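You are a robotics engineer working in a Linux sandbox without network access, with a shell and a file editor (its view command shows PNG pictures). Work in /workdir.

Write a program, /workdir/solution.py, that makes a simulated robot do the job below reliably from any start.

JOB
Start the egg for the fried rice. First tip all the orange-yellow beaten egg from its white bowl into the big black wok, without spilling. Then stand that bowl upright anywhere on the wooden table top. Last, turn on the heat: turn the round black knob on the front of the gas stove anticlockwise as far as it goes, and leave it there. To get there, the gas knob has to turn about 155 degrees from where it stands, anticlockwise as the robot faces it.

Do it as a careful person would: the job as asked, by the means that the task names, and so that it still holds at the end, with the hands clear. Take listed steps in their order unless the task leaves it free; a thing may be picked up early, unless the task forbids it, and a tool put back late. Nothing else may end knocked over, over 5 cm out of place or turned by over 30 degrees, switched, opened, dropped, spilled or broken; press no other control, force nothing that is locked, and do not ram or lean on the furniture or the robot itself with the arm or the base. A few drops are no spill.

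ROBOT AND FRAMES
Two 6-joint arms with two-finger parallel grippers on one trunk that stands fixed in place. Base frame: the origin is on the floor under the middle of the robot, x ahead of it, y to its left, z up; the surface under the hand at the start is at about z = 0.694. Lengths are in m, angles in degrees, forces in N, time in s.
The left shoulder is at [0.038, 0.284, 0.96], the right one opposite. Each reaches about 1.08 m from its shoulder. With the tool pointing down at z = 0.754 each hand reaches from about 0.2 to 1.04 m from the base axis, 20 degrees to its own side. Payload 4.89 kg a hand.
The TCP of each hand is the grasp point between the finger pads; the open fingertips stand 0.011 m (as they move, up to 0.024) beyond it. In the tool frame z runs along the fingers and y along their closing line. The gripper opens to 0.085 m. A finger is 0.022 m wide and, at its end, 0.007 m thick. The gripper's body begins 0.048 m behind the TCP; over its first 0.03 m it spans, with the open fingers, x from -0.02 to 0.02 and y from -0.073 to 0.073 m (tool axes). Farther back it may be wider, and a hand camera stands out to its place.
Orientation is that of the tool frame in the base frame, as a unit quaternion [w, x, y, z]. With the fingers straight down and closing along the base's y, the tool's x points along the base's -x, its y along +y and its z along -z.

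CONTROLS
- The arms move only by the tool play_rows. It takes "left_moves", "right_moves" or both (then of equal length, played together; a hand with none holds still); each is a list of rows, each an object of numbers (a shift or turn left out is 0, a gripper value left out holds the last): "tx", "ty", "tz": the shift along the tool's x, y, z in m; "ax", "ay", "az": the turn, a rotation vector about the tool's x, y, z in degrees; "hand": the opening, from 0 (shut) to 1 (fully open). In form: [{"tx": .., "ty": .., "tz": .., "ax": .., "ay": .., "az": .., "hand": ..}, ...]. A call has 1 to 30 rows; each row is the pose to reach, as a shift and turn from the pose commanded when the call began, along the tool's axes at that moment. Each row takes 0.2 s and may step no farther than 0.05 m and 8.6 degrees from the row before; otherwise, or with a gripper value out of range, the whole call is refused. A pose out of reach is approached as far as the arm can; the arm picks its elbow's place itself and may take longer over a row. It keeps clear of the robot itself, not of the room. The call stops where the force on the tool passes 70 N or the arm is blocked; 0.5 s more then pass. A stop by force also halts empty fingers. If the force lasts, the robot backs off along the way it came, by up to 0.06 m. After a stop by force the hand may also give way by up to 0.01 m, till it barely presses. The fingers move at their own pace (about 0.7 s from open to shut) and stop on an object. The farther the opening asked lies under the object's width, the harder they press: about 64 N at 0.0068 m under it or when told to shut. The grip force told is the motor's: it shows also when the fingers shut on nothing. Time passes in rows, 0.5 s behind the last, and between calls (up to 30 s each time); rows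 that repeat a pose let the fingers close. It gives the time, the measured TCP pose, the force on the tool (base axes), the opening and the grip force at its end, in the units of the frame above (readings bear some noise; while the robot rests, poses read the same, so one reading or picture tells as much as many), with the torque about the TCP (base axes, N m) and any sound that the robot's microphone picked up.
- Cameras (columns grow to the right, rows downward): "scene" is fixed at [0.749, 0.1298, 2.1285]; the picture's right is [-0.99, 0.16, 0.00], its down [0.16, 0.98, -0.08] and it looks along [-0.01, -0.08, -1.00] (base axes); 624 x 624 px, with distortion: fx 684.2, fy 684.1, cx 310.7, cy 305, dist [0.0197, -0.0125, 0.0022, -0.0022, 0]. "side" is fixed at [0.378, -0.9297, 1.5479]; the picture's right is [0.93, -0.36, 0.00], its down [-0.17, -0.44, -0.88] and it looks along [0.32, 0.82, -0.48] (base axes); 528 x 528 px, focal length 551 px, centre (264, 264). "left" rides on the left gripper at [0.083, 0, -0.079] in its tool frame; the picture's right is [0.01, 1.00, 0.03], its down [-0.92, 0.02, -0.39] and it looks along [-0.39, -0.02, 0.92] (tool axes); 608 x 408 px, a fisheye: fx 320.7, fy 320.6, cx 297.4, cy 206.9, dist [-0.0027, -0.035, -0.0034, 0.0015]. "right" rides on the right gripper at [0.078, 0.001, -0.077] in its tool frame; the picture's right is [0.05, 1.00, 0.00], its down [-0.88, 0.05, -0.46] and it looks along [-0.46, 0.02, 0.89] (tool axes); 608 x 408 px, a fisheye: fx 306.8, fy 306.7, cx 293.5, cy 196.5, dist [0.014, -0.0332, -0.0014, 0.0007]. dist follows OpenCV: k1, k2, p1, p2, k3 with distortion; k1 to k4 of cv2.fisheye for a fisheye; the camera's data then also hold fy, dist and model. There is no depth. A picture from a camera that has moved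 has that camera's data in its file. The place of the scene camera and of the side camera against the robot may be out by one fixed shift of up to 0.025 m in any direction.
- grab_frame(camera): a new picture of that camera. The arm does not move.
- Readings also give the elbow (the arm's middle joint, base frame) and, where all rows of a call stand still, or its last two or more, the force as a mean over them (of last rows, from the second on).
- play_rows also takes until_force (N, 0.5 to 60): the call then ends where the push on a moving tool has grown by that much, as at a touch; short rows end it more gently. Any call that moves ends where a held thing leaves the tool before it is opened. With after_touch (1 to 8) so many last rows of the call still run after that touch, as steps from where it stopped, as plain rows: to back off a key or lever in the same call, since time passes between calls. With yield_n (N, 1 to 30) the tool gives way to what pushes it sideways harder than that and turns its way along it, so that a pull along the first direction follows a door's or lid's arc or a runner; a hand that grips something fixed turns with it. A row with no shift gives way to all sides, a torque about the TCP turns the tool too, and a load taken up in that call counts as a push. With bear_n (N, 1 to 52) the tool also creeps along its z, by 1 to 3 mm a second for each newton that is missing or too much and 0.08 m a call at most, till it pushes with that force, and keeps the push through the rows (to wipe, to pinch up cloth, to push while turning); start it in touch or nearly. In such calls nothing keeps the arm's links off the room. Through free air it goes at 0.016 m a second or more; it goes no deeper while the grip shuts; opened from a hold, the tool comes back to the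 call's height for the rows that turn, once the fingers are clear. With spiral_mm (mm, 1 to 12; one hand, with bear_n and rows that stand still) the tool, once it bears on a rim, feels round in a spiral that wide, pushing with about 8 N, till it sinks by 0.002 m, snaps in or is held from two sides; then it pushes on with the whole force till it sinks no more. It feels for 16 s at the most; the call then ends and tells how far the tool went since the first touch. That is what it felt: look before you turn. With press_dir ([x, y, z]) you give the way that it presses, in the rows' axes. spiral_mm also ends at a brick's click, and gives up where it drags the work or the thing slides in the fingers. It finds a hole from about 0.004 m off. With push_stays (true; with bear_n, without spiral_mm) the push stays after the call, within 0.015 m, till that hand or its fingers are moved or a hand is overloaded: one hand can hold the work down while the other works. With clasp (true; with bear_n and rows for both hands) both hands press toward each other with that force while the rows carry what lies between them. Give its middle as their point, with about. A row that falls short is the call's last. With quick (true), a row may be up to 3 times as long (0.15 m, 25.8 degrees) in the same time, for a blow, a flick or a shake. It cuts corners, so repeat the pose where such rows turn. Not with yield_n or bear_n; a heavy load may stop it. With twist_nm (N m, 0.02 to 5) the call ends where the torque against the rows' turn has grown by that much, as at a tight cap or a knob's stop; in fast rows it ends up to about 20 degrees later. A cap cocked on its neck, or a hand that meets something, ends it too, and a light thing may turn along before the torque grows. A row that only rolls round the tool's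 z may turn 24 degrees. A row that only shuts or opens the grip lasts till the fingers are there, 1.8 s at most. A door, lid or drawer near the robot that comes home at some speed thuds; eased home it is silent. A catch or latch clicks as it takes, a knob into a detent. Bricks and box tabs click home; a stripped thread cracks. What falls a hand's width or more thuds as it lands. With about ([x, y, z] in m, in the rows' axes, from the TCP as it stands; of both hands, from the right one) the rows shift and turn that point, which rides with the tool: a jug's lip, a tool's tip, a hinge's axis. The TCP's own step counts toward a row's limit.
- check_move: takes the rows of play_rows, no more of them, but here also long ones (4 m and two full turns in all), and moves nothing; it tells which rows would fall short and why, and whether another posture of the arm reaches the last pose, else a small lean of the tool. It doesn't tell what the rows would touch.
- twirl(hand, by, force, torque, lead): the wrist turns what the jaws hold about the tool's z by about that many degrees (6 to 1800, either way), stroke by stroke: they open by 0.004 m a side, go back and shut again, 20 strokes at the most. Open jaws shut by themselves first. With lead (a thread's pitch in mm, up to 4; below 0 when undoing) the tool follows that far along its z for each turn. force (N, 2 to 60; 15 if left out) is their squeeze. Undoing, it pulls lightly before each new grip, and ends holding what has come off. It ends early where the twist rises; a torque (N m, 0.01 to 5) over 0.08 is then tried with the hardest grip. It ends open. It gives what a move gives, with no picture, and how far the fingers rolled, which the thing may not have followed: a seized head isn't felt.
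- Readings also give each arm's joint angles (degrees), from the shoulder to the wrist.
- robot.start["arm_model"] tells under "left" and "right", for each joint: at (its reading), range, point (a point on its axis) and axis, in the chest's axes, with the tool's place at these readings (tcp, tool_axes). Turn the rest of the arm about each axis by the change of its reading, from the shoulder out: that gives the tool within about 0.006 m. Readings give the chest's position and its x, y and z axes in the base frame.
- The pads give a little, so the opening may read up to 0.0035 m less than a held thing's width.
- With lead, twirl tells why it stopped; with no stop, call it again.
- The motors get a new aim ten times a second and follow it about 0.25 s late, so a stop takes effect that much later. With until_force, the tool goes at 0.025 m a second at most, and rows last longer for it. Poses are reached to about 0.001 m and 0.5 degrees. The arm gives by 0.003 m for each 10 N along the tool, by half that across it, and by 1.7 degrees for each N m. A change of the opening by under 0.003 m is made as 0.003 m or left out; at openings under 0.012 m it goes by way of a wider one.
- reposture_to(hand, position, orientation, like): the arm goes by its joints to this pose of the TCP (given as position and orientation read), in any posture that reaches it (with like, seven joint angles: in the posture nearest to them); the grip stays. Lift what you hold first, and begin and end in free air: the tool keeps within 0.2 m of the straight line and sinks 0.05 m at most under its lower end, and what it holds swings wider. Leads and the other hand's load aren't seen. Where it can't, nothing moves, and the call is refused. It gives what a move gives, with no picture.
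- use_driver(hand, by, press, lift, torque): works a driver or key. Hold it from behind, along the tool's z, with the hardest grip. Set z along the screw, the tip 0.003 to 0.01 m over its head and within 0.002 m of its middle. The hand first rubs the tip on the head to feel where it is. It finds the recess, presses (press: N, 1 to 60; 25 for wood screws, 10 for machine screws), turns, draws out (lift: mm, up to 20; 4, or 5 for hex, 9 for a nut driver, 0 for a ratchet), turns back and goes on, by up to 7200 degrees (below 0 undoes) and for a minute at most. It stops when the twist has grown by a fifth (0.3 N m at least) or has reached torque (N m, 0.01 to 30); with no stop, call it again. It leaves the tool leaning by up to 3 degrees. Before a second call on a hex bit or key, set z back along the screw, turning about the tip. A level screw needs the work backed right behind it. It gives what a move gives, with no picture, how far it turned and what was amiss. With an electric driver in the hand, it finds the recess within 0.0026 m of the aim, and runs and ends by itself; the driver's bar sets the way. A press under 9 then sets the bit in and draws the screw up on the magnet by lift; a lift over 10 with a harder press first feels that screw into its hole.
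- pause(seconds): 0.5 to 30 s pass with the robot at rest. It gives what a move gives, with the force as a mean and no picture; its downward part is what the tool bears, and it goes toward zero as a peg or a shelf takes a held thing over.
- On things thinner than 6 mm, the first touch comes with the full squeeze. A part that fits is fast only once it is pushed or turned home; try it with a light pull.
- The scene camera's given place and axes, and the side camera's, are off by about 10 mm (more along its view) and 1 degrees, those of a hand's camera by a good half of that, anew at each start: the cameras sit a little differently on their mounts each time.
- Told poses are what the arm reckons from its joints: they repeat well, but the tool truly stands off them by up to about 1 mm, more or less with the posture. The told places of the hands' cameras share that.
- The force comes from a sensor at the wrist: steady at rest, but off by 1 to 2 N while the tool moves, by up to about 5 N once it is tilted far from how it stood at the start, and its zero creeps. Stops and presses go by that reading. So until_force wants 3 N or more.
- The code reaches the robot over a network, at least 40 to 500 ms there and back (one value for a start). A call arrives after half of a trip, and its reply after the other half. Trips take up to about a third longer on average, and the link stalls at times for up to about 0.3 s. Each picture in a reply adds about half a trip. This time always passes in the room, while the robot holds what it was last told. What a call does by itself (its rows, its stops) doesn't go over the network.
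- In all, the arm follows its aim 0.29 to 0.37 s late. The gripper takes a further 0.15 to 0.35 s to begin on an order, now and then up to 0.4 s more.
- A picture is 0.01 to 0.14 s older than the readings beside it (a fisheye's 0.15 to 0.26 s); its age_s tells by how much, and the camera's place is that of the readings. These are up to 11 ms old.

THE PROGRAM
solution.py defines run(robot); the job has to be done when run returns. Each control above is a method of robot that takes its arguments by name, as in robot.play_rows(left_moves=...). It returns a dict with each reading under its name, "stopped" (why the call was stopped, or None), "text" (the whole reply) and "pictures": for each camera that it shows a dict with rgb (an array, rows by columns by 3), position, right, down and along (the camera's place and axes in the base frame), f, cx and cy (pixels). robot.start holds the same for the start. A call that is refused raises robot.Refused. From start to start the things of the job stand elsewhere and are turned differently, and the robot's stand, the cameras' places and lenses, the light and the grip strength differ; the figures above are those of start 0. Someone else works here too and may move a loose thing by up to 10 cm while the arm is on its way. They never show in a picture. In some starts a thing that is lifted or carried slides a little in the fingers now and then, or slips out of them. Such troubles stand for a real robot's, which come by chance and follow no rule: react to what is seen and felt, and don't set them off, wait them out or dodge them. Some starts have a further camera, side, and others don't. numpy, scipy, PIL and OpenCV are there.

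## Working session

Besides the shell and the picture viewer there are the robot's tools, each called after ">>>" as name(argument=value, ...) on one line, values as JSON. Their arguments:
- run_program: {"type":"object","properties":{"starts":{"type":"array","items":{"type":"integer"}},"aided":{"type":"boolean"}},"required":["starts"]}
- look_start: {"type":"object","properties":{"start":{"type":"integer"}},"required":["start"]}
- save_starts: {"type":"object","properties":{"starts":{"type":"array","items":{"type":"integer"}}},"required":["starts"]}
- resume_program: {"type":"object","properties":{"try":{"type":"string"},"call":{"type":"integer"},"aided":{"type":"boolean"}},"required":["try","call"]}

Start 0 reads:
t: 0.0
left_position: [0.4161, 0.2281, 1.2789]
left_orientation: [0.001, 0.001, 1.0, 0.0]
left_wrist_force: [0.0, 0.0, 0.0]
left_ft_torque: [0.0, 0.0, 0.0]
left_finger_gap: 0.0851
left_finger_force: 0.0
left_joint angles: [9.0, -11.3, 0.0, 79.8, 68.6, 90.1, 8.9]
left_elbow: [-0.023, 0.4262, 1.3769]
right_position: [0.4559, -0.1304, 1.2305]
right_orientation: [0.0, 0.0, 1.0, 0.0]
right_wrist_force: [0.0, 0.0, 0.0]
right_ft_torque: [0.0, 0.0, 0.0]
right_finger_gap: 0.0851
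right_finger_force: 0.1
right_joint angles: [20.4, -1.4, 0.0, 78.5, 77.1, 90.0, 20.3]
right_elbow: [0.0479, -0.4169, 1.3852]
chest position: [0.0, -0.0001, 0.96]
chest axes: [[1.0, 0.0, 0.0], [0.0, 1.0, 0.0], [0.0, 0.0, 1.0]]
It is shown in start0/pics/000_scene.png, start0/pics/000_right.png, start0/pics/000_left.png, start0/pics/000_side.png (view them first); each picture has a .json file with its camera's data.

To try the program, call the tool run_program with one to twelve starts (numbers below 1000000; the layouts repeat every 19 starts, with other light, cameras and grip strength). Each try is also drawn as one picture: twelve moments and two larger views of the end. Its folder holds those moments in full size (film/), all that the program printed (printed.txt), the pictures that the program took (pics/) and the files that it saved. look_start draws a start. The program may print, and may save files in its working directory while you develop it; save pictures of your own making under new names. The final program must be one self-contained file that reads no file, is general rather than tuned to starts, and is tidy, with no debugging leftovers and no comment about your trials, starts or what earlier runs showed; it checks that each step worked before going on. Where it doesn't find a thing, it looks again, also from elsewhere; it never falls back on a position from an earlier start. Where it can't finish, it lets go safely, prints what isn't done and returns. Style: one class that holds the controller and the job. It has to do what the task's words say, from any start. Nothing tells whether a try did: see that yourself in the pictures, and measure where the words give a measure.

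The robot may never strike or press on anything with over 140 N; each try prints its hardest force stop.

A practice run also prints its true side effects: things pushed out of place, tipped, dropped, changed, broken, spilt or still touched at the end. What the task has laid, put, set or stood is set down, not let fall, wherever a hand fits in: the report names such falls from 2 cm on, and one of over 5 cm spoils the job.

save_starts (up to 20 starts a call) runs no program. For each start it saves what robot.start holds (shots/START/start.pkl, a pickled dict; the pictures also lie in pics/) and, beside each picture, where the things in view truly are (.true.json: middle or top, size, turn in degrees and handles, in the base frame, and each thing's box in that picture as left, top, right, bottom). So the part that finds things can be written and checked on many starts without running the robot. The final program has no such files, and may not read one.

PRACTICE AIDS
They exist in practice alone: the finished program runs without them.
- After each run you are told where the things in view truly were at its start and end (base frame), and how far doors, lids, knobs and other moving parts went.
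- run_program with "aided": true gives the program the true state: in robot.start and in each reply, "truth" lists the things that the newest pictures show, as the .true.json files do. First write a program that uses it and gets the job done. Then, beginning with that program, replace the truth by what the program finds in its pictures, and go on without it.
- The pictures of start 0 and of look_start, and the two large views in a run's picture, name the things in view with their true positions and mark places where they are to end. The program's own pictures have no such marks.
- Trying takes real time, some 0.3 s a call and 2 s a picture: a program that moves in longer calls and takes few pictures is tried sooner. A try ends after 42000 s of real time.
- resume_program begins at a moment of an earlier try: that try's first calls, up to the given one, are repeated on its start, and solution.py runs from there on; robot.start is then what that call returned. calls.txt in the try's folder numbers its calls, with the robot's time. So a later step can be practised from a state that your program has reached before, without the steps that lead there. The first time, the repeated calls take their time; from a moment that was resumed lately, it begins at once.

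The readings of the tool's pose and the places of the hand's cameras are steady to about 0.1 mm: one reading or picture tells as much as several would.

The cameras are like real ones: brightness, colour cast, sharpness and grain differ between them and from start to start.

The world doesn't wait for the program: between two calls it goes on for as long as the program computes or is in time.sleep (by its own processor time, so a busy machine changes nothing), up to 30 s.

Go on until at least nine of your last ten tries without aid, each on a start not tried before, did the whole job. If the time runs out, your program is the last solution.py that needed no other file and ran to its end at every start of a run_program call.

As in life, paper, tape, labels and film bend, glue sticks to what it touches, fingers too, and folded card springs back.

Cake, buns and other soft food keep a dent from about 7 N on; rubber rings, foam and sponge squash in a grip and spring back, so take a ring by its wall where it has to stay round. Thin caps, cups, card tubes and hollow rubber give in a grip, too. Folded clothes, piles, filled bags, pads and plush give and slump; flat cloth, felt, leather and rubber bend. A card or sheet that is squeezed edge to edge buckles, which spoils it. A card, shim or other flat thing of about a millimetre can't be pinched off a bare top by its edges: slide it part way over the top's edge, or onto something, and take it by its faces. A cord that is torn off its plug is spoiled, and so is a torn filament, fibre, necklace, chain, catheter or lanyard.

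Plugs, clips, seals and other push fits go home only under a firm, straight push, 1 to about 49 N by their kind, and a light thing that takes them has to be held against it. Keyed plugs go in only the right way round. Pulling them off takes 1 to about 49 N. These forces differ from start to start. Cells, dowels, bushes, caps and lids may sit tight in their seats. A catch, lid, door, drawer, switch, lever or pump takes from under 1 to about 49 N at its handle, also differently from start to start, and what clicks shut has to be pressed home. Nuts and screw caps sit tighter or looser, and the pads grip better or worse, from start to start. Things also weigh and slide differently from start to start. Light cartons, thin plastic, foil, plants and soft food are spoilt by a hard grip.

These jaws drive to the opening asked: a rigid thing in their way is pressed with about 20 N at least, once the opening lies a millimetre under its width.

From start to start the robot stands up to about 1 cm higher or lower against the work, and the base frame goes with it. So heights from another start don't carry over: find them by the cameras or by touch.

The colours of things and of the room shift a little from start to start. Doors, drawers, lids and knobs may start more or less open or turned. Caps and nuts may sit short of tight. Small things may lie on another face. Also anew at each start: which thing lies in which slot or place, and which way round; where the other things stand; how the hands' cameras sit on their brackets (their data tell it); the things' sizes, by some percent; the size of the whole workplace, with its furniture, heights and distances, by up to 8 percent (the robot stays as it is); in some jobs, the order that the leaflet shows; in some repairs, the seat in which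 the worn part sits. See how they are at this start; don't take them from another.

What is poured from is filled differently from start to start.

```bash
cd /workdir; ls -laR . | head -50; for f in start0/pics/*.json; do echo $f; cat $f; echo; done; nproc; free -g; python3 -c "import cv2, scipy, numpy; print(cv2.__version__, scipy.__version__, numpy.__version__)"
```

```text
.:
total 16
drwxr-xr-x  4 agent agent 4096 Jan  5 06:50 .
drwxr-xr-x 22 root  root  4096 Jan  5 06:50 ..
drwxr-xr-x  2 agent agent 4096 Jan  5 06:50 pics
drwxr-xr-x  3 agent agent 4096 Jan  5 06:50 start0

./pics:
total 8
drwxr-xr-x 2 agent agent 4096 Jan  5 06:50 .
drwxr-xr-x 4 agent agent 4096 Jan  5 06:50 ..

./start0:
total 12
drwxr-xr-x 3 agent agent 4096 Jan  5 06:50 .
drwxr-xr-x 4 agent agent 4096 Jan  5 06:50 ..
drwxr-xr-x 2 agent agent 4096 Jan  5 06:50 pics

./start0/pics:
total 1804
drwxr-xr-x 2 agent agent   4096 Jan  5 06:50 .
drwxr-xr-x 3 agent agent   4096 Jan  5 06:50 ..
-rw-r--r-- 1 agent agent    276 Jan  1  1970 000_left.json
-rw-r--r-- 1 agent agent 340670 Jan  1  1970 000_left.png
-rw-r--r-- 1 agent agent    271 Jan  1  1970 000_right.json
-rw-r--r-- 1 agent agent 436388 Jan  1  1970 000_right.png
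-rw-r--r-- 1 agent agent    275 Jan  1  1970 000_scene.json
-rw-r--r-- 1 agent agent 601656 Jan  1  1970 000_scene.png
-rw-r--r-- 1 agent agent    198 Jan  1  1970 000_side.json
-rw-r--r-- 1 agent agent 436894 Jan  1  1970 000_side.png
start0/pics/000_left.json
{"position": [0.3342, 0.2277, 1.3574], "right": [-0.0108, 0.9996, -0.0274], "down": [0.921, 0.0207, 0.3892], "along": [0.3896, -0.0211, -0.9208], "f": 320.7, "cx": 297.4, "cy": 206.9, "fy": 320.6, "dist": [-0.0027, -0.035, -0.0034, 0.0015], "model": "fisheye", "age_s": 0.217}
start0/pics/000_right.json
{"position": [0.378, -0.1287, 1.3071], "right": [-0.0511, 0.9987, 0.0005], "down": [0.8838, 0.045, 0.4657], "along": [0.465, 0.0242, -0.885], "f": 306.8, "cx": 293.5, "cy": 196.5, "fy": 306.7, "dist": [0.014, -0.0332, -0.0014, 0.0007], "model": "fisheye", "age_s": 0.243}
start0/pics/000_scene.json
{"position": [0.749, 0.1298, 2.1285], "right": [-0.9875, 0.1578, 0.0], "down": [0.1573, 0.9845, -0.0779], "along": [-0.0123, -0.0769, -0.997], "f": 684.2, "cx": 310.7, "cy": 305.0, "fy": 684.1, "dist": [0.0197, -0.0125, 0.0022, -0.0022, 0], "model": "radial", "age_s": 0.039}
start0/pics/000_side.json
{"position": [0.378, -0.9297, 1.5479], "right": [0.9316, -0.3634, 0.0], "down": [-0.1734, -0.4446, -0.8788], "along": [0.3193, 0.8187, -0.4772], "f": 550.7, "cx": 264.0, "cy": 264.0, "age_s": 0.029}
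2
               total        used        free      shared  buff/cache   available
Mem:               3           0           3           0           0           3
Swap:              0           0           0
4.12.0 1.16.1 2.3.5
```

View /workdir/start0/pics/000_scene.png

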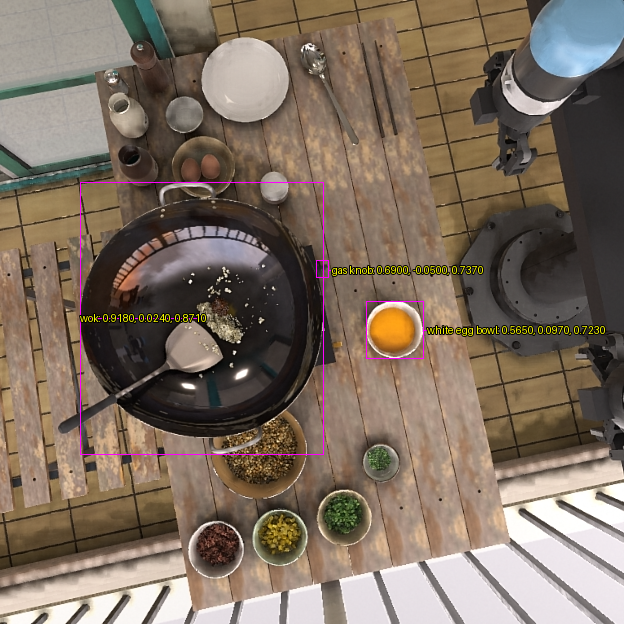

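View /workdir/start0/pics/000_side.png

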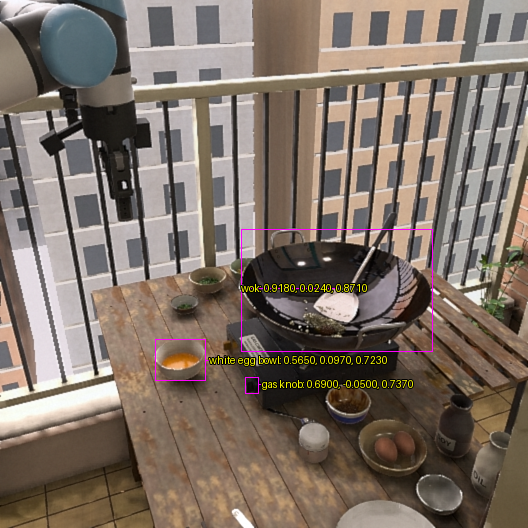

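View /workdir/start0/pics/000_left.png

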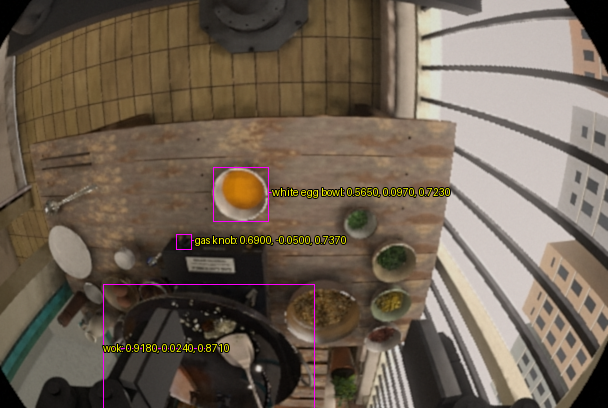

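View /workdir/start0/pics/000_right.png

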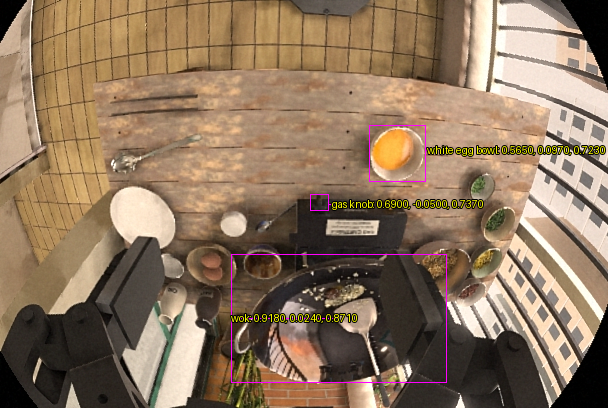

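>>> save_starts(starts=[0,1,2,3,4,5,6,7,8,9,10,11,12,13,14,15,16,17,18])

```text
shots/0: start.pkl, pics/000_scene.true.json, pics/000_right.true.json, pics/000_left.true.json, pics/000_side.true.json
shots/1: start.pkl, pics/000_scene.true.json, pics/000_right.true.json, pics/000_left.true.json, pics/000_side.true.json
shots/2: start.pkl, pics/000_scene.true.json, pics/000_right.true.json, pics/000_left.true.json, pics/000_side.true.json
shots/3: start.pkl, pics/000_scene.true.json, pics/000_right.true.json, pics/000_left.true.json, pics/000_side.true.json
shots/4: start.pkl, pics/000_scene.true.json, pics/000_right.true.json, pics/000_left.true.json, pics/000_side.true.json
shots/5: start.pkl, pics/000_scene.true.json, pics/000_right.true.json, pics/000_left.true.json, pics/000_side.true.json
shots/6: start.pkl, pics/000_scene.true.json, pics/000_right.true.json, pics/000_left.true.json, pics/000_side.true.json
shots/7: start.pkl, pics/000_scene.true.json, pics/000_right.true.json, pics/000_left.true.json, pics/000_side.true.json
shots/8: start.pkl, pics/000_scene.true.json, pics/000_right.true.json, pics/000_left.true.json, pics/000_side.true.json
shots/9: start.pkl, pics/000_scene.true.json, pics/000_right.true.json, pics/000_left.true.json, pics/000_side.true.json
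shots/10: start.pkl, pics/000_scene.true.json, pics/000_right.true.json, pics/000_left.true.json, pics/000_side.true.json
shots/11: start.pkl, pics/000_scene.true.json, pics/000_right.true.json, pics/000_left.true.json, pics/000_side.true.json
shots/12: start.pkl, pics/000_scene.true.json, pics/000_right.true.json, pics/000_left.true.json, pics/000_side.true.json
shots/13: start.pkl, pics/000_scene.true.json, pics/000_right.true.json, pics/000_left.true.json, pics/000_side.true.json
shots/14: start.pkl, pics/000_scene.true.json, pics/000_right.true.json, pics/000_left.true.json, pics/000_side.true.json
shots/15: start.pkl, pics/000_scene.true.json, pics/000_right.true.json, pics/000_left.true.json, pics/000_side.true.json
shots/16: start.pkl, pics/000_scene.true.json, pics/000_right.true.json, pics/000_left.true.json, pics/000_side.true.json
shots/17: start.pkl, pics/000_scene.true.json, pics/000_right.true.json, pics/000_left.true.json, pics/000_side.true.json
shots/18: start.pkl, pics/000_scene.true.json, pics/000_right.true.json, pics/000_left.true.json, pics/000_side.true.json
```

```bash
cd /workdir; ls shots/0 shots/0/pics; cat shots/0/pics/*.true.json; python3 -c "
import pickle
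s=pickle.load(open('shots/0/start.pkl','rb'))
for k,v in s.items():
    if k!='pictures': print(k,':',v)
for k,v in s['pictures'].items():
    print(k,{a:(b if a!='rgb' else (b.shape,b.dtype)) for a,b in v.items()})
"
```

```text
shots/0:
pics
start.pkl

shots/0/pics:
000_left.json
000_left.png
000_left.true.json
000_right.json
000_right.png
000_right.true.json
000_scene.json
000_scene.png
000_scene.true.json
000_side.json
000_side.png
000_side.true.json
{"time_s": 0.0, "things": [{"name": "white egg bowl", "centre": [0.565, 0.097, 0.723], "size": [0.115, 0.112, 0.056], "yaw": 32.0, "tilt": 0, "foot_top_z": [0.694, 0.751], "box": [213, 167, 268, 221]}, {"name": "wok", "centre": [0.918, 0.024, 0.871], "size": [0.475, 0.423, 0.156], "yaw": -88.0, "tilt": 0, "foot_top_z": [0.792, 0.95], "handles": [[0.881, 0.252, 0.942], [0.898, -0.204, 0.942]], "box": [103, 284, 314, 416]}, {"name": "gas knob", "centre": [0.69, -0.05, 0.737], "handles": [[0.682, -0.051, 0.737]], "moves": "turns", "axis": [-1.0, -0.03, 0.0], "pivot": [0.698, -0.05, 0.737], "now": 0.0, "shut_open": [0.0, 160.0], "box": [176, 234, 191, 249]}]}{"time_s": 0.0, "things": [{"name": "white egg bowl", "centre": [0.565, 0.097, 0.723], "size": [0.115, 0.112, 0.056], "yaw": 32.0, "tilt": 0, "foot_top_z": [0.694, 0.751], "box": [369, 125, 425, 181]}, {"name": "wok", "centre": [0.918, 0.024, 0.871], "size": [0.475, 0.423, 0.156], "yaw": -88.0, "tilt": 0, "foot_top_z": [0.792, 0.95], "handles": [[0.881, 0.252, 0.942], [0.898, -0.204, 0.942]], "box": [231, 254, 446, 382]}, {"name": "gas knob", "centre": [0.69, -0.05, 0.737], "handles": [[0.682, -0.051, 0.737]], "moves": "turns", "axis": [-1.0, -0.03, 0.0], "pivot": [0.698, -0.05, 0.737], "now": 0.0, "shut_open": [0.0, 160.0], "box": [310, 194, 328, 210]}]}{"time_s": 0.0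, "things": [{"name": "white egg bowl", "centre": [0.565, 0.097, 0.723], "size": [0.115, 0.112, 0.056], "yaw": 32.0, "tilt": 0, "foot_top_z": [0.694, 0.751], "box": [366, 301, 423, 358]}, {"name": "wok", "centre": [0.918, 0.024, 0.871], "size": [0.475, 0.423, 0.156], "yaw": -88.0, "tilt": 0, "foot_top_z": [0.792, 0.95], "handles": [[0.881, 0.252, 0.942], [0.898, -0.204, 0.942]], "box": [80, 182, 323, 454]}, {"name": "gas knob", "centre": [0.69, -0.05, 0.737], "handles": [[0.682, -0.051, 0.737]], "moves": "turns", "axis": [-1.0, -0.03, 0.0], "pivot": [0.698, -0.05, 0.737], "now": 0.0, "shut_open": [0.0, 160.0], "box": [316, 260, 328, 277]}]}{"time_s": 0.0, "things": [{"name": "white egg bowl", "centre": [0.565, 0.097, 0.723], "size": [0.115, 0.112, 0.056], "yaw": 32.0, "tilt": 0, "foot_top_z": [0.694, 0.751], "box": [155, 339, 205, 380]}, {"name": "wok", "centre": [0.918, 0.024, 0.871], "size": [0.475, 0.423, 0.156], "yaw": -88.0, "tilt": 0, "foot_top_z": [0.792, 0.95], "handles": [[0.881, 0.252, 0.942], [0.898, -0.204, 0.942]], "box": [241, 229, 432, 351]}, {"name": "gas knob", "centre": [0.69, -0.05, 0.737], "handles": [[0.682, -0.051, 0.737]], "moves": "turns", "axis": [-1.0, -0.03, 0.0], "pivot": [0.698, -0.05, 0.737], "now": 0.0, "shut_open": [0.0, 160.0], "box": [245, 377, 258, 393]}]}stopped : None
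text : t: 0.0
left_position: [0.4161, 0.2281, 1.2789]
left_orientation: [0.001, 0.001, 1.0, 0.0]
left_wrist_force: [0.0, 0.0, 0.0]
left_ft_torque: [0.0, 0.0, 0.0]
left_finger_gap: 0.0851
left_finger_force: 0.0
left_joint angles: [9.0, -11.3, 0.0, 79.8, 68.6, 90.1, 8.9]
left_elbow: [-0.023, 0.4262, 1.3769]
right_position: [0.4559, -0.1304, 1.2305]
right_orientation: [0.0, 0.0, 1.0, 0.0]
right_wrist_force: [0.0, 0.0, 0.0]
right_ft_torque: [0.0, 0.0, 0.0]
right_finger_gap: 0.0851
right_finger_force: 0.1
right_joint angles: [20.4, -1.4, 0.0, 78.5, 77.1, 90.0, 20.3]
right_elbow: [0.0479, -0.4169, 1.3852]
chest position: [0.0, -0.0001, 0.96]
chest axes: [[1.0, 0.0, 0.0], [0.0, 1.0, 0.0], [0.0, 0.0, 1.0]]
t : 0.0
left_position : [0.4161, 0.2281, 1.2789]
left_orientation : [0.001, 0.001, 1.0, 0.0]
left_wrist_force : [0.0, 0.0, 0.0]
left_ft_torque : [0.0, 0.0, 0.0]
left_finger_gap : 0.0851
left_finger_force : 0.0
left_joint angles : [9.0, -11.3, 0.0, 79.8, 68.6, 90.1, 8.9]
left_elbow : [-0.023, 0.4262, 1.3769]
right_position : [0.4559, -0.1304, 1.2305]
right_orientation : [0.0, 0.0, 1.0, 0.0]
right_wrist_force : [0.0, 0.0, 0.0]
right_ft_torque : [0.0, 0.0, 0.0]
right_finger_gap : 0.0851
right_finger_force : 0.1
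right_joint angles : [20.4, -1.4, 0.0, 78.5, 77.1, 90.0, 20.3]
right_elbow : [0.0479, -0.4169, 1.3852]
chest position : [0.0, -0.0001, 0.96]
chest axes : [[1.0, 0.0, 0.0], [0.0, 1.0, 0.0], [0.0, 0.0, 1.0]]
arm_model : {'left': {'at': [9.02, -11.32, 0.0, 79.8, 68.61, 90.06, 8.94], 'range': [[-170.0, 170.0], [-95.0, 112.0], [0.0, 0.0], [2.0, 164.0], [-66.0, 273.0], [-170.0, 170.0], [-175.0, 175.0]], 'point': [[0.06, 0.42, 0.0], [0.0384, 0.2837, 0.0], [0.0384, 0.2837, 0.0], [-0.0235, 0.4262, 0.4167], [0.3367, 0.369, 0.5605], [0.3168, 0.2435, 0.5605], [0.4158, 0.2279, 0.4608]], 'axis': [[0.0, 0.0, -1.0], [0.1569, 0.9876, 0.0], [0.0, 0.0, 0.0], [0.1569, 0.9876, 0.0], [-0.1569, -0.9876, 0.0], [0.9876, -0.1569, 0.0023], [-0.0025, -0.0007, 1.0]], 'slides': [False, False, False, False, False, False, False], 'tcp': [0.4161, 0.228, 0.3187], 'tool_axes': [[-1.0, 0.0014, -0.0025], [0.0014, 1.0, 0.0007], [0.0025, 0.0007, -1.0]]}, 'right': {'at': [20.35, -1.38, 0.0, 78.46, 77.07, 90.01, 20.32], 'range': [[-170.0, 170.0], [-95.0, 112.0], [0.0, 0.0], [2.0, 164.0], [-66.0, 273.0], [-170.0, 170.0], [-175.0, 175.0]], 'point': [[0.06, -0.42, 0.0], [0.012, -0.2906, 0.0], [0.012, -0.2906, 0.0], [0.048, -0.417, 0.4249], [0.4062, -0.2841, 0.5125], [0.3621, -0.165, 0.5125], [0.4558, -0.1303, 0.4125]], 'axis': [[0.0, 0.0, 1.0], [-0.3478, 0.9376, 0.0], [0.0, 0.0, 0.0], [-0.3478, 0.9376, 0.0], [0.3478, -0.9376, 0.0], [-0.9376, -0.3478, 0.0003], [-0.0002, -0.0003, -1.0]], 'slides': [False, False, False, False, False, False, False], 'tcp': [0.4558, -0.1303, 0.2704], 'tool_axes': [[-1.0, -0.0005, 0.0002], [-0.0005, 1.0, -0.0003], [-0.0002, -0.0003, -1.0]]}}
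scene {'position': array([0.749 , 0.1298, 2.1285]), 'right': array([-0.9875,  0.1578,  0.    ]), 'down': array([ 0.1573,  0.9845, -0.0779]), 'along': array([-0.0123, -0.0769, -0.997 ]), 'f': 684.2, 'cx': 310.7, 'cy': 305.0, 'fy': 684.1, 'dist': array([ 0.0197, -0.0125,  0.0022, -0.0022,  0.    ]), 'model': 'radial', 'age_s': 0.039, 'rgb': ((624, 624, 3), dtype('uint8'))}
right {'position': array([ 0.378 , -0.1287,  1.3071]), 'right': array([-5.110e-02,  9.987e-01,  5.000e-04]), 'down': array([0.8838, 0.045 , 0.4657]), 'along': array([ 0.465 ,  0.0242, -0.885 ]), 'f': 306.8, 'cx': 293.5, 'cy': 196.5, 'fy': 306.7, 'dist': array([ 0.014 , -0.0332, -0.0014,  0.0007]), 'model': 'fisheye', 'age_s': 0.243, 'rgb': ((408, 608, 3), dtype('uint8'))}
left {'position': array([0.3342, 0.2277, 1.3574]), 'right': array([-0.0108,  0.9996, -0.0274]), 'down': array([0.921 , 0.0207, 0.3892]), 'along': array([ 0.3896, -0.0211, -0.9208]), 'f': 320.7, 'cx': 297.4, 'cy': 206.9, 'fy': 320.6, 'dist': array([-0.0027, -0.035 , -0.0034,  0.0015]), 'model': 'fisheye', 'age_s': 0.217, 'rgb': ((408, 608, 3), dtype('uint8'))}
side {'position': array([ 0.378 , -0.9297,  1.5479]), 'right': array([ 0.9316, -0.3634,  0.    ]), 'down': array([-0.1734, -0.4446, -0.8788]), 'along': array([ 0.3193,  0.8187, -0.4772]), 'f': 550.7, 'cx': 264.0, 'cy': 264.0, 'age_s': 0.029, 'rgb': ((528, 528, 3), dtype('uint8'))}
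```

```bash
cd /workdir; cat > tab.py <<'E'
import pickle,json,glob,sys,numpy as np,cv2
ims=[]
for i in range(19):
    s=pickle.load(open(f'shots/{i}/start.pkl','rb'))
    th={}
    for f in glob.glob(f'shots/{i}/pics/*.true.json'):
        for t in json.load(open(f))['things']: th[t['name']]=t
    b=th['white egg bowl'];w=th['wok'];k=th.get('gas knob')
    print(i,list(th.keys()) if len(th)!=3 else '','B',b['centre'],b['size'],b['foot_top_z'],'W',w['centre'],w['size'],w['yaw'],w['foot_top_z'],'K',k['centre'],k['pivot'],k['axis'],k['now'],k['shut_open'])
    print('    ',s['left_position'],s['right_position'],s['chest position'],s['pictures']['scene']['position'],s['pictures']['scene']['rgb'].shape,s['pictures']['scene']['f'],s['pictures']['side']['position'])
    im=s['pictures']['scene']['rgb'][:,:,::-1].copy()
    im=cv2.resize(im,(480,480)); cv2.putText(im,str(i),(5,25),0,1,(0,0,255),2)
    ims.append(im)
ims.append(ims[0]*0)
cv2.imwrite('pics/m1.png',np.vstack([np.hstack(ims[r*4:r*4+4]) for r in range(3)]))
cv2.imwrite('pics/m2.png',np.vstack([np.hstack(ims[r*4:r*4+4]) for r in range(3,5)]))
E
python3 tab.py
```

```text
0  B [0.565, 0.097, 0.723] [0.115, 0.112, 0.056] [0.694, 0.751] W [0.918, 0.024, 0.871] [0.475, 0.423, 0.156] -88.0 [0.792, 0.95] K [0.69, -0.05, 0.737] [0.698, -0.05, 0.737] [-1.0, -0.03, 0.0] 0.0 [0.0, 160.0]
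     [0.4161, 0.2281, 1.2789] [0.4559, -0.1304, 1.2305] [0.0, -0.0001, 0.96] [0.749  0.1298 2.1285] (624, 624, 3) 684.2 [ 0.378  -0.9297  1.5479]
1  B [0.477, 0.446, 0.74] [0.119, 0.116, 0.058] [0.71, 0.769] W [0.88, -0.041, 0.894] [0.493, 0.439, 0.162] -92.0 [0.812, 0.975] K [0.638, -0.1, 0.755] [0.646, -0.101, 0.755] [-1.0, 0.04, 0.0] 0.0 [0.0, 160.0]
     [0.3314, 0.2018, 1.3075] [0.4393, -0.1777, 1.2223] [-0.0002, -0.0, 0.9602] [0.8291 0.0485 2.1754] (624, 624, 3) 530.9 [0.5118 1.4575 2.2099]
2  B [0.5, 0.421, 0.726] [0.116, 0.113, 0.057] [0.698, 0.755] W [0.918, -0.056, 0.876] [0.48, 0.428, 0.158] -95.0 [0.797, 0.956] K [0.68, -0.104, 0.741] [0.688, -0.105, 0.741] [-1.0, 0.08, 0.0] 0.0 [0.0, 160.0]
     [0.5199, 0.2089, 1.1912] [0.3647, -0.1322, 1.2923] [-0.0001, -0.0001, 0.9599] [ 0.7107 -0.4432  2.103 ] (624, 624, 3) 578.3 [0.6625 0.6599 1.9317]
3  B [0.578, 0.399, 0.727] [0.115, 0.112, 0.057] [0.699, 0.755] W [0.877, -0.115, 0.876] [0.478, 0.426, 0.157] -97.0 [0.797, 0.955] K [0.639, -0.153, 0.741] [0.647, -0.154, 0.741] [-0.99, 0.12, 0.0] 0.0 [0.0, 160.0]
     [0.4451, 0.1637, 1.2103] [0.4286, -0.2034, 1.2458] [0.0001, 0.0001, 0.9601] [ 0.8134 -0.0381  2.1353] (624, 624, 3) 537.9 [ 0.5626 -0.9015  1.8128]
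4  B [0.488, 0.112, 0.828] [0.131, 0.128, 0.064] [0.796, 0.86] W [0.907, -0.134, 0.998] [0.543, 0.484, 0.179] -95.0 [0.908, 1.088] K [0.638, -0.188, 0.845] [0.647, -0.189, 0.845] [-1.0, 0.08, 0.0] 0.0 [0.0, 160.0]
     [0.3685, 0.1216, 1.3582] [0.3938, -0.2648, 1.2967] [0.0, -0.0001, 0.96] [ 0.7877 -0.1994  2.0758] (624, 624, 3) 454.3 [0.7647 0.594  1.7694]
5  B [0.425, 0.451, 0.843] [0.134, 0.13, 0.066] [0.81, 0.876] W [0.854, -0.128, 1.016] [0.554, 0.494, 0.182] -93.0 [0.925, 1.108] K [0.583, -0.194, 0.86] [0.592, -0.194, 0.86] [-1.0, 0.04, 0.0] 0.0 [0.0, 160.0]
     [0.3495, 0.1696, 1.3173] [0.3592, -0.1482, 1.3593] [0.0, -0.0001, 0.9599] [0.6471 0.3325 2.1921] (624, 624, 3) 551.3 [ 0.4718 -0.571   2.0005]
6  B [0.553, 0.2, 0.754] [0.12, 0.117, 0.059] [0.724, 0.783] W [0.905, -0.081, 0.909] [0.499, 0.444, 0.164] -93.0 [0.827, 0.992] K [0.66, -0.138, 0.769] [0.669, -0.138, 0.769] [-1.0, 0.05, 0.0] 0.0 [0.0, 160.0]
     [0.4575, 0.1262, 1.2048] [0.5051, -0.2428, 1.2347] [0.0001, -0.0001, 0.9602] [ 0.7106 -0.2933  2.1817] (624, 624, 3) 630.6 [0.6194 0.8983 2.1856]
7  B [0.417, 0.126, 0.814] [0.129, 0.126, 0.063] [0.782, 0.845] W [0.895, -0.05, 0.981] [0.536, 0.477, 0.176] -91.0 [0.892, 1.07] K [0.634, -0.122, 0.83] [0.643, -0.122, 0.83] [-1.0, 0.01, 0.0] 0.0 [0.0, 160.0]
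     [0.3615, 0.1408, 1.3063] [0.3629, -0.1377, 1.3221] [-0.0, 0.0, 0.9599] [0.6872 0.3148 2.0105] (624, 624, 3) 512.2 [ 0.3876 -0.7618  1.7102]
8  B [0.528, 0.452, 0.809] [0.127, 0.124, 0.062] [0.778, 0.84] W [0.972, -0.085, 0.974] [0.527, 0.469, 0.173] -95.0 [0.887, 1.061] K [0.711, -0.136, 0.825] [0.72, -0.137, 0.825] [-1.0, 0.09, 0.0] 0.0 [0.0, 160.0]
     [0.3338, 0.1972, 1.3292] [0.3665, -0.1273, 1.3227] [-0.0, -0.0001, 0.9601] [ 0.6045 -0.1276  2.1341] (624, 624, 3) 450.9 [0.3381 0.5684 1.967 ]
9  B [0.452, 0.094, 0.742] [0.117, 0.114, 0.057] [0.713, 0.771] W [0.897, 0.046, 0.893] [0.485, 0.432, 0.159] -86.0 [0.813, 0.974] K [0.668, -0.038, 0.757] [0.676, -0.037, 0.757] [-1.0, -0.07, 0.0] 0.0 [0.0, 160.0]
     [0.3452, 0.1776, 1.286] [0.356, -0.1542, 1.2964] [-0.0001, 0.0001, 0.96] [ 0.3942 -0.0539  2.1566] (624, 624, 3) 598.6 [ 0.7056 -1.0337  2.1183]
10  B [0.565, 0.097, 0.806] [0.129, 0.125, 0.063] [0.774, 0.837] W [0.941, -0.067, 0.973] [0.533, 0.475, 0.175] -92.0 [0.884, 1.061] K [0.681, -0.133, 0.822] [0.689, -0.134, 0.822] [-1.0, 0.03, 0.0] 0.0 [0.0, 160.0]
     [0.3575, 0.1515, 1.2712] [0.429, -0.2014, 1.2711] [0.0001, -0.0, 0.9602] [ 0.694  -0.2682  2.0054] (624, 624, 3) 481.3 [0.5906 0.5908 1.7428]
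11  B [0.512, 0.525, 0.743] [0.117, 0.114, 0.057] [0.715, 0.772] W [0.912, 0.053, 0.895] [0.484, 0.431, 0.159] -87.0 [0.814, 0.975] K [0.68, -0.025, 0.758] [0.688, -0.025, 0.758] [-1.0, -0.04, 0.0] 0.0 [0.0, 160.0]
     [0.4391, 0.3478, 1.2743] [0.3761, -0.0941, 1.2804] [0.0003, -0.0001, 0.96] [ 0.7677 -0.0501  2.1738] (624, 624, 3) 507.2 [ 0.2533 -1.2046  1.7466]
12  B [0.542, 0.243, 0.729] [0.117, 0.114, 0.058] [0.7, 0.757] W [0.964, -0.079, 0.88] [0.486, 0.433, 0.16] -96.0 [0.8, 0.961] K [0.723, -0.123, 0.743] [0.731, -0.124, 0.743] [-1.0, 0.1, 0.0] 0.0 [0.0, 160.0]
     [0.4349, 0.19, 1.2319] [0.5151, -0.2204, 1.2088] [-0.0, 0.0001, 0.9601] [ 0.5875 -0.144   2.1703] (624, 624, 3) 570.8 [0.5957 0.6835 1.8994]
13  B [0.721, 0.153, 0.719] [0.115, 0.112, 0.056] [0.691, 0.748] W [0.914, -0.153, 0.868] [0.475, 0.423, 0.156] -130.0 [0.789, 0.946] K [0.695, -0.057, 0.734] [0.701, -0.062, 0.734] [-0.77, 0.64, 0.0] 0.0 [0.0, 160.0]
     [0.4438, 0.1669, 1.2255] [0.475, -0.2975, 1.2291] [0.0, 0.0001, 0.9602] [0.9927 0.1052 2.1092] (624, 624, 3) 618.1 [0.8638 0.9524 1.5916]
14  B [0.434, 0.2, 0.729] [0.115, 0.113, 0.057] [0.701, 0.758] W [0.855, 0.01, 0.879] [0.478, 0.426, 0.157] -88.0 [0.8, 0.958] K [0.626, -0.066, 0.744] [0.634, -0.065, 0.744] [-1.0, -0.04, 0.0] 0.0 [0.0, 160.0]
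     [0.415, 0.2296, 1.2619] [0.4581, -0.1237, 1.2068] [0.0, 0.0002, 0.96] [ 0.7085 -0.136   2.1531] (624, 624, 3) 603.0 [ 0.0075 -1.1383  1.7888]
15  B [0.388, 0.417, 0.825] [0.131, 0.128, 0.064] [0.793, 0.857] W [0.902, 0.046, 0.994] [0.542, 0.483, 0.178] -84.0 [0.904, 1.084] K [0.648, -0.055, 0.841] [0.657, -0.055, 0.841] [-1.0, -0.1, 0.0] 0.0 [0.0, 160.0]
     [0.3415, 0.1847, 1.3202] [0.3807, -0.0729, 1.2933] [-0.0001, 0.0002, 0.9599] [ 0.6135 -0.2785  2.0692] (624, 624, 3) 484.0 [0.3359 0.7569 1.8797]
16  B [0.466, 0.212, 0.743] [0.119, 0.116, 0.058] [0.713, 0.772] W [0.873, 0.092, 0.896] [0.492, 0.438, 0.162] -83.0 [0.815, 0.978] K [0.644, -0.004, 0.757] [0.652, -0.003, 0.757] [-0.99, -0.12, 0.0] 0.0 [0.0, 160.0]
     [0.3973, 0.2591, 1.2946] [0.3724, -0.1107, 1.3147] [-0.0001, 0.0, 0.9601] [ 0.8751 -0.0547  2.1622] (624, 624, 3) 575.8 [-0.0588  0.7535  1.6071]
17  B [0.365, 0.507, 0.739] [0.117, 0.114, 0.057] [0.71, 0.768] W [0.858, 0.098, 0.89] [0.483, 0.431, 0.159] -84.0 [0.81, 0.97] K [0.632, 0.007, 0.754] [0.64, 0.007, 0.754] [-0.99, -0.1, 0.0] 0.0 [0.0, 160.0]
     [0.4343, 0.3539, 1.2627] [0.468, -0.0789, 1.1838] [0.0001, 0.0001, 0.96] [0.5409 0.5139 2.092 ] (624, 624, 3) 594.7 [ 0.2945 -1.2086  1.788 ]
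18  B [0.439, 0.447, 0.84] [0.133, 0.13, 0.065] [0.808, 0.873] W [0.904, -0.087, 1.012] [0.55, 0.49, 0.181] -96.0 [0.921, 1.103] K [0.631, -0.138, 0.857] [0.64, -0.138, 0.857] [-1.0, 0.1, 0.0] 0.0 [0.0, 160.0]
     [0.3592, 0.1472, 1.333] [0.3677, -0.1246, 1.3121] [0.0, -0.0, 0.96] [0.8018 0.3264 2.1699] (624, 624, 3) 474.9 [ 0.6952 -0.542   2.0106]
```

View /workdir/pics/m1.png

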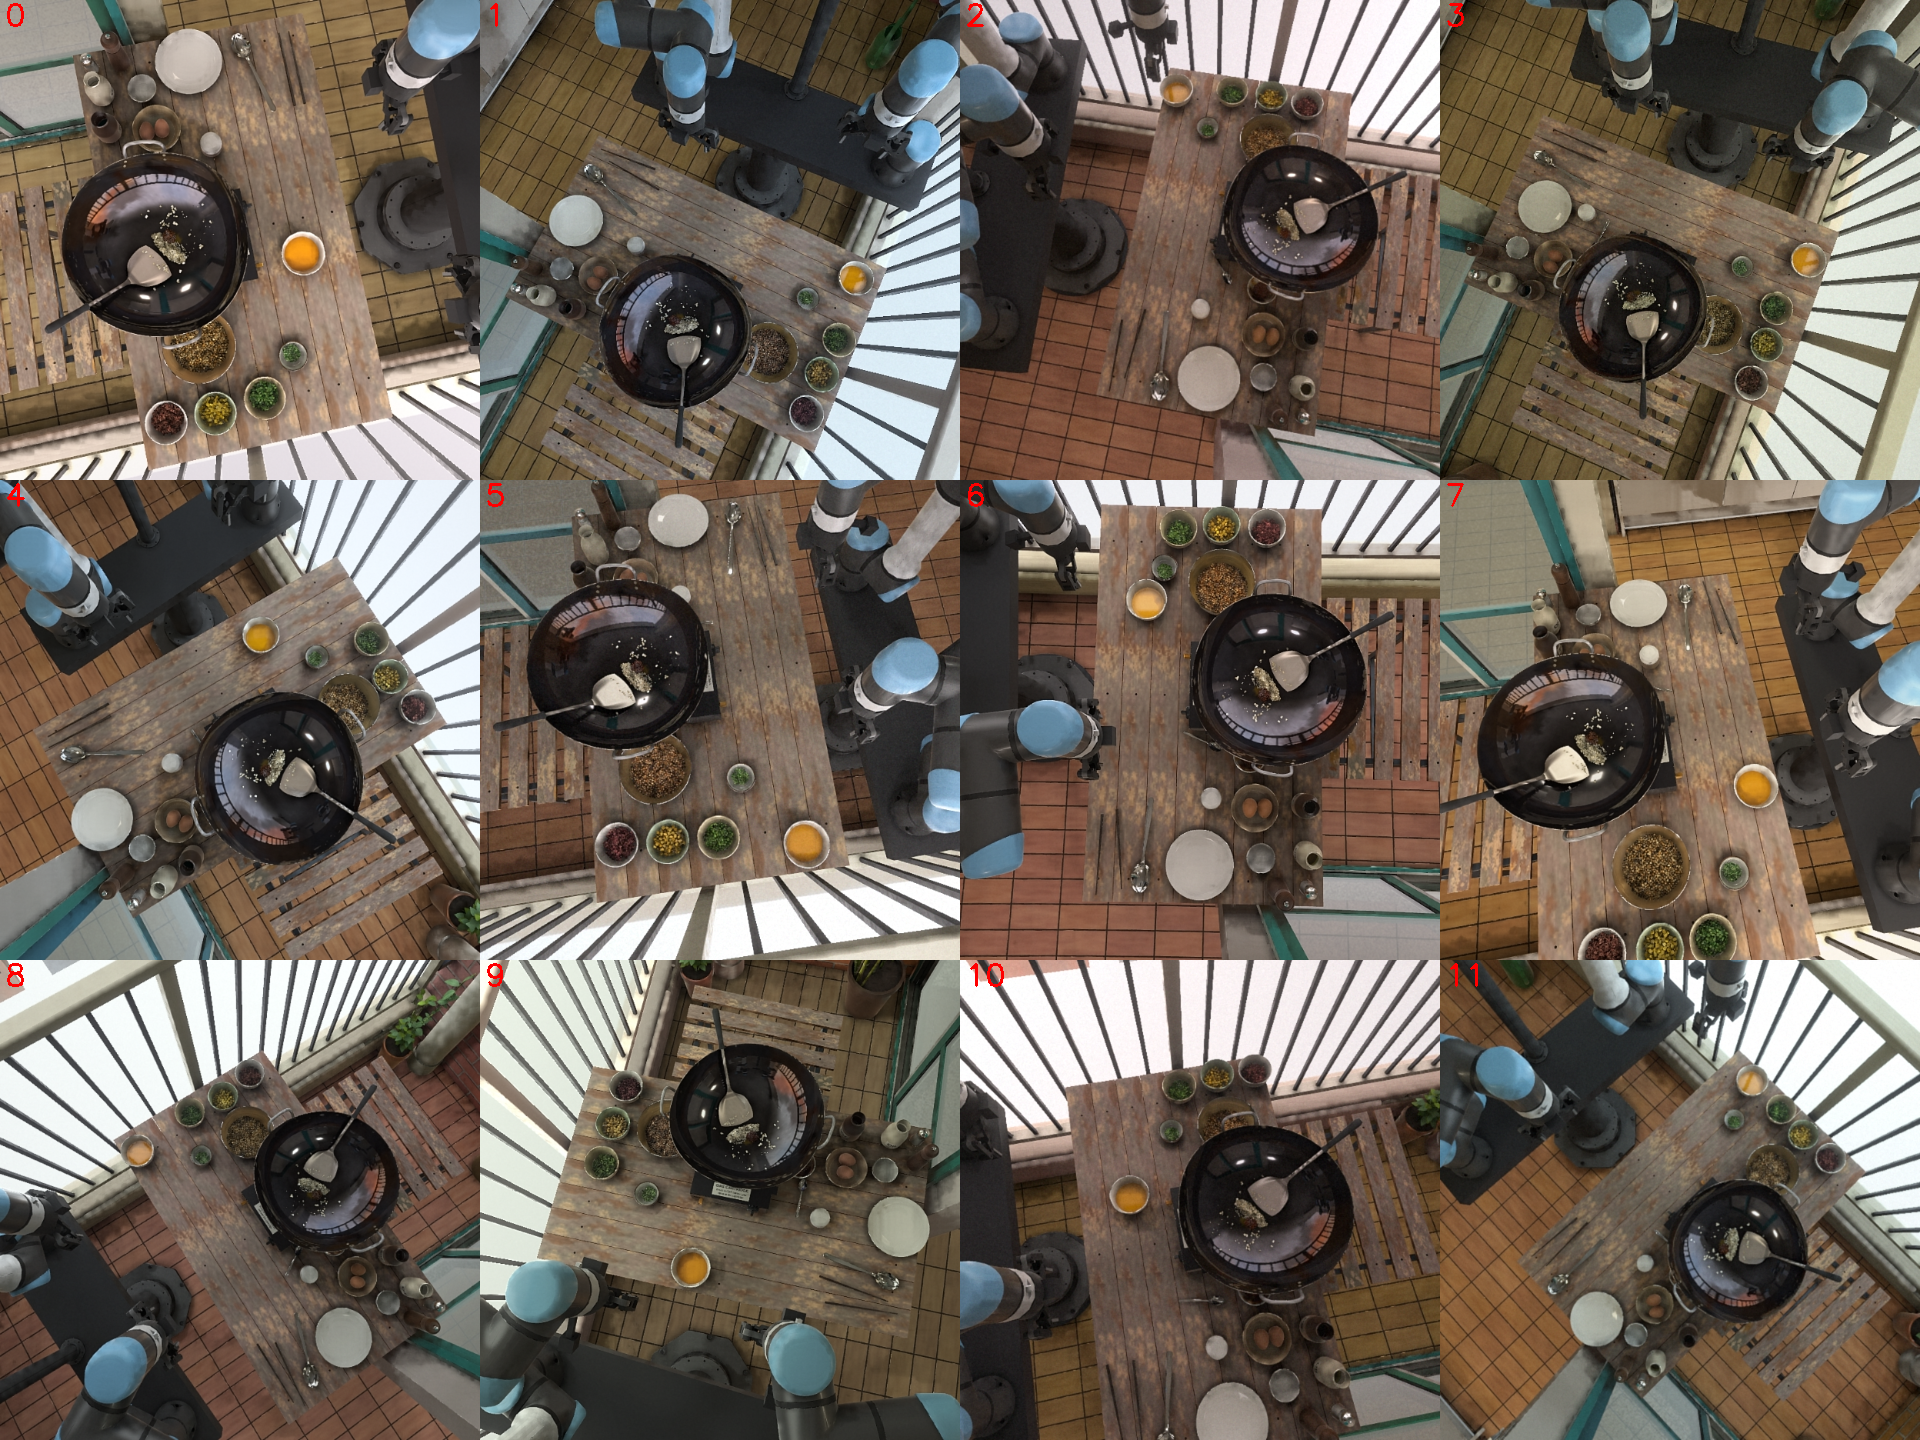

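View /workdir/pics/m2.png

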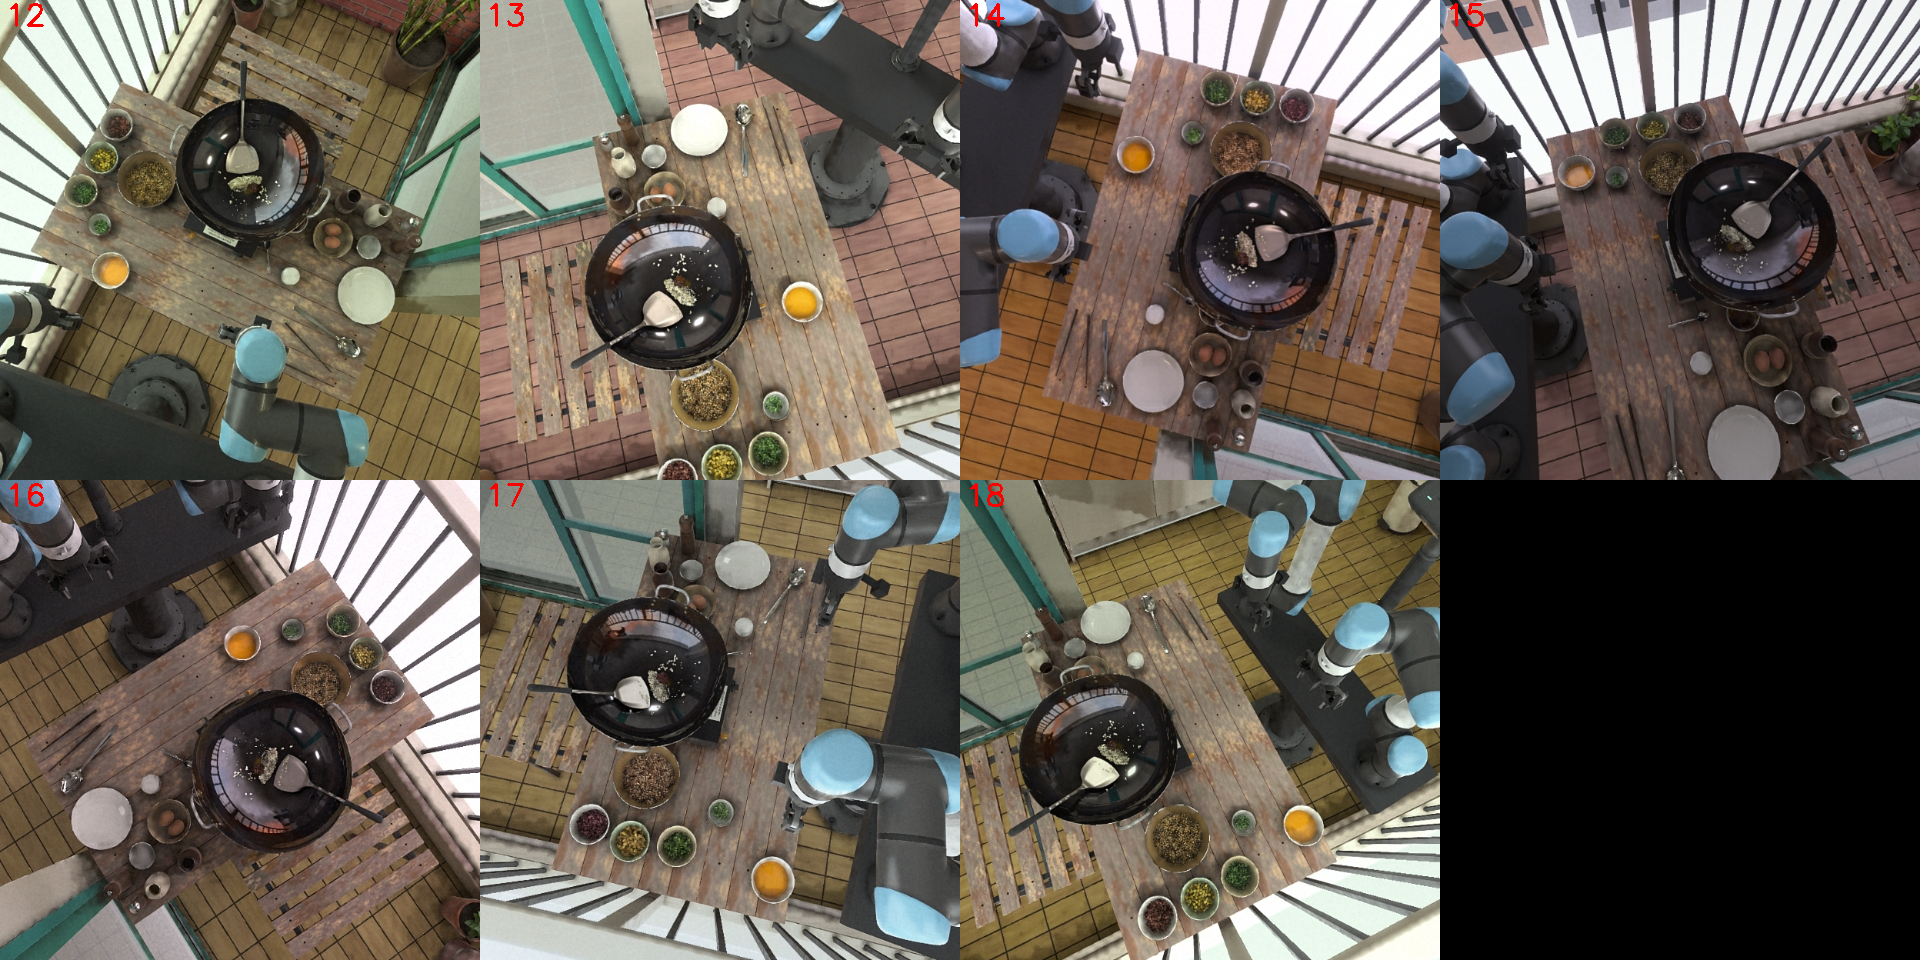

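```bash
cd /workdir; cat > mont.py <<'E'
import pickle,json,glob,sys,numpy as np,cv2
def m(cam,ids,name,n,size):
    ims=[]
    for i in ids:
        s=pickle.load(open(f'shots/{i}/start.pkl','rb'))
        im=s['pictures'][cam]['rgb'][:,:,::-1].copy()
        im=cv2.resize(im,size); cv2.putText(im,str(i),(5,25),0,1,(0,0,255),2)
        ims.append(im)
    cv2.imwrite(name,np.vstack([np.hstack(ims[r*n:r*n+n]) for r in range(len(ims)//n)]))
m('side',[1,5,13,14,16,17],'pics/m1.png',3,(528,528))
m('right',[1,4,5,9,13,16],'pics/m2.png',3,(608,408))
E
python3 mont.py
```

```text
(no output)
```

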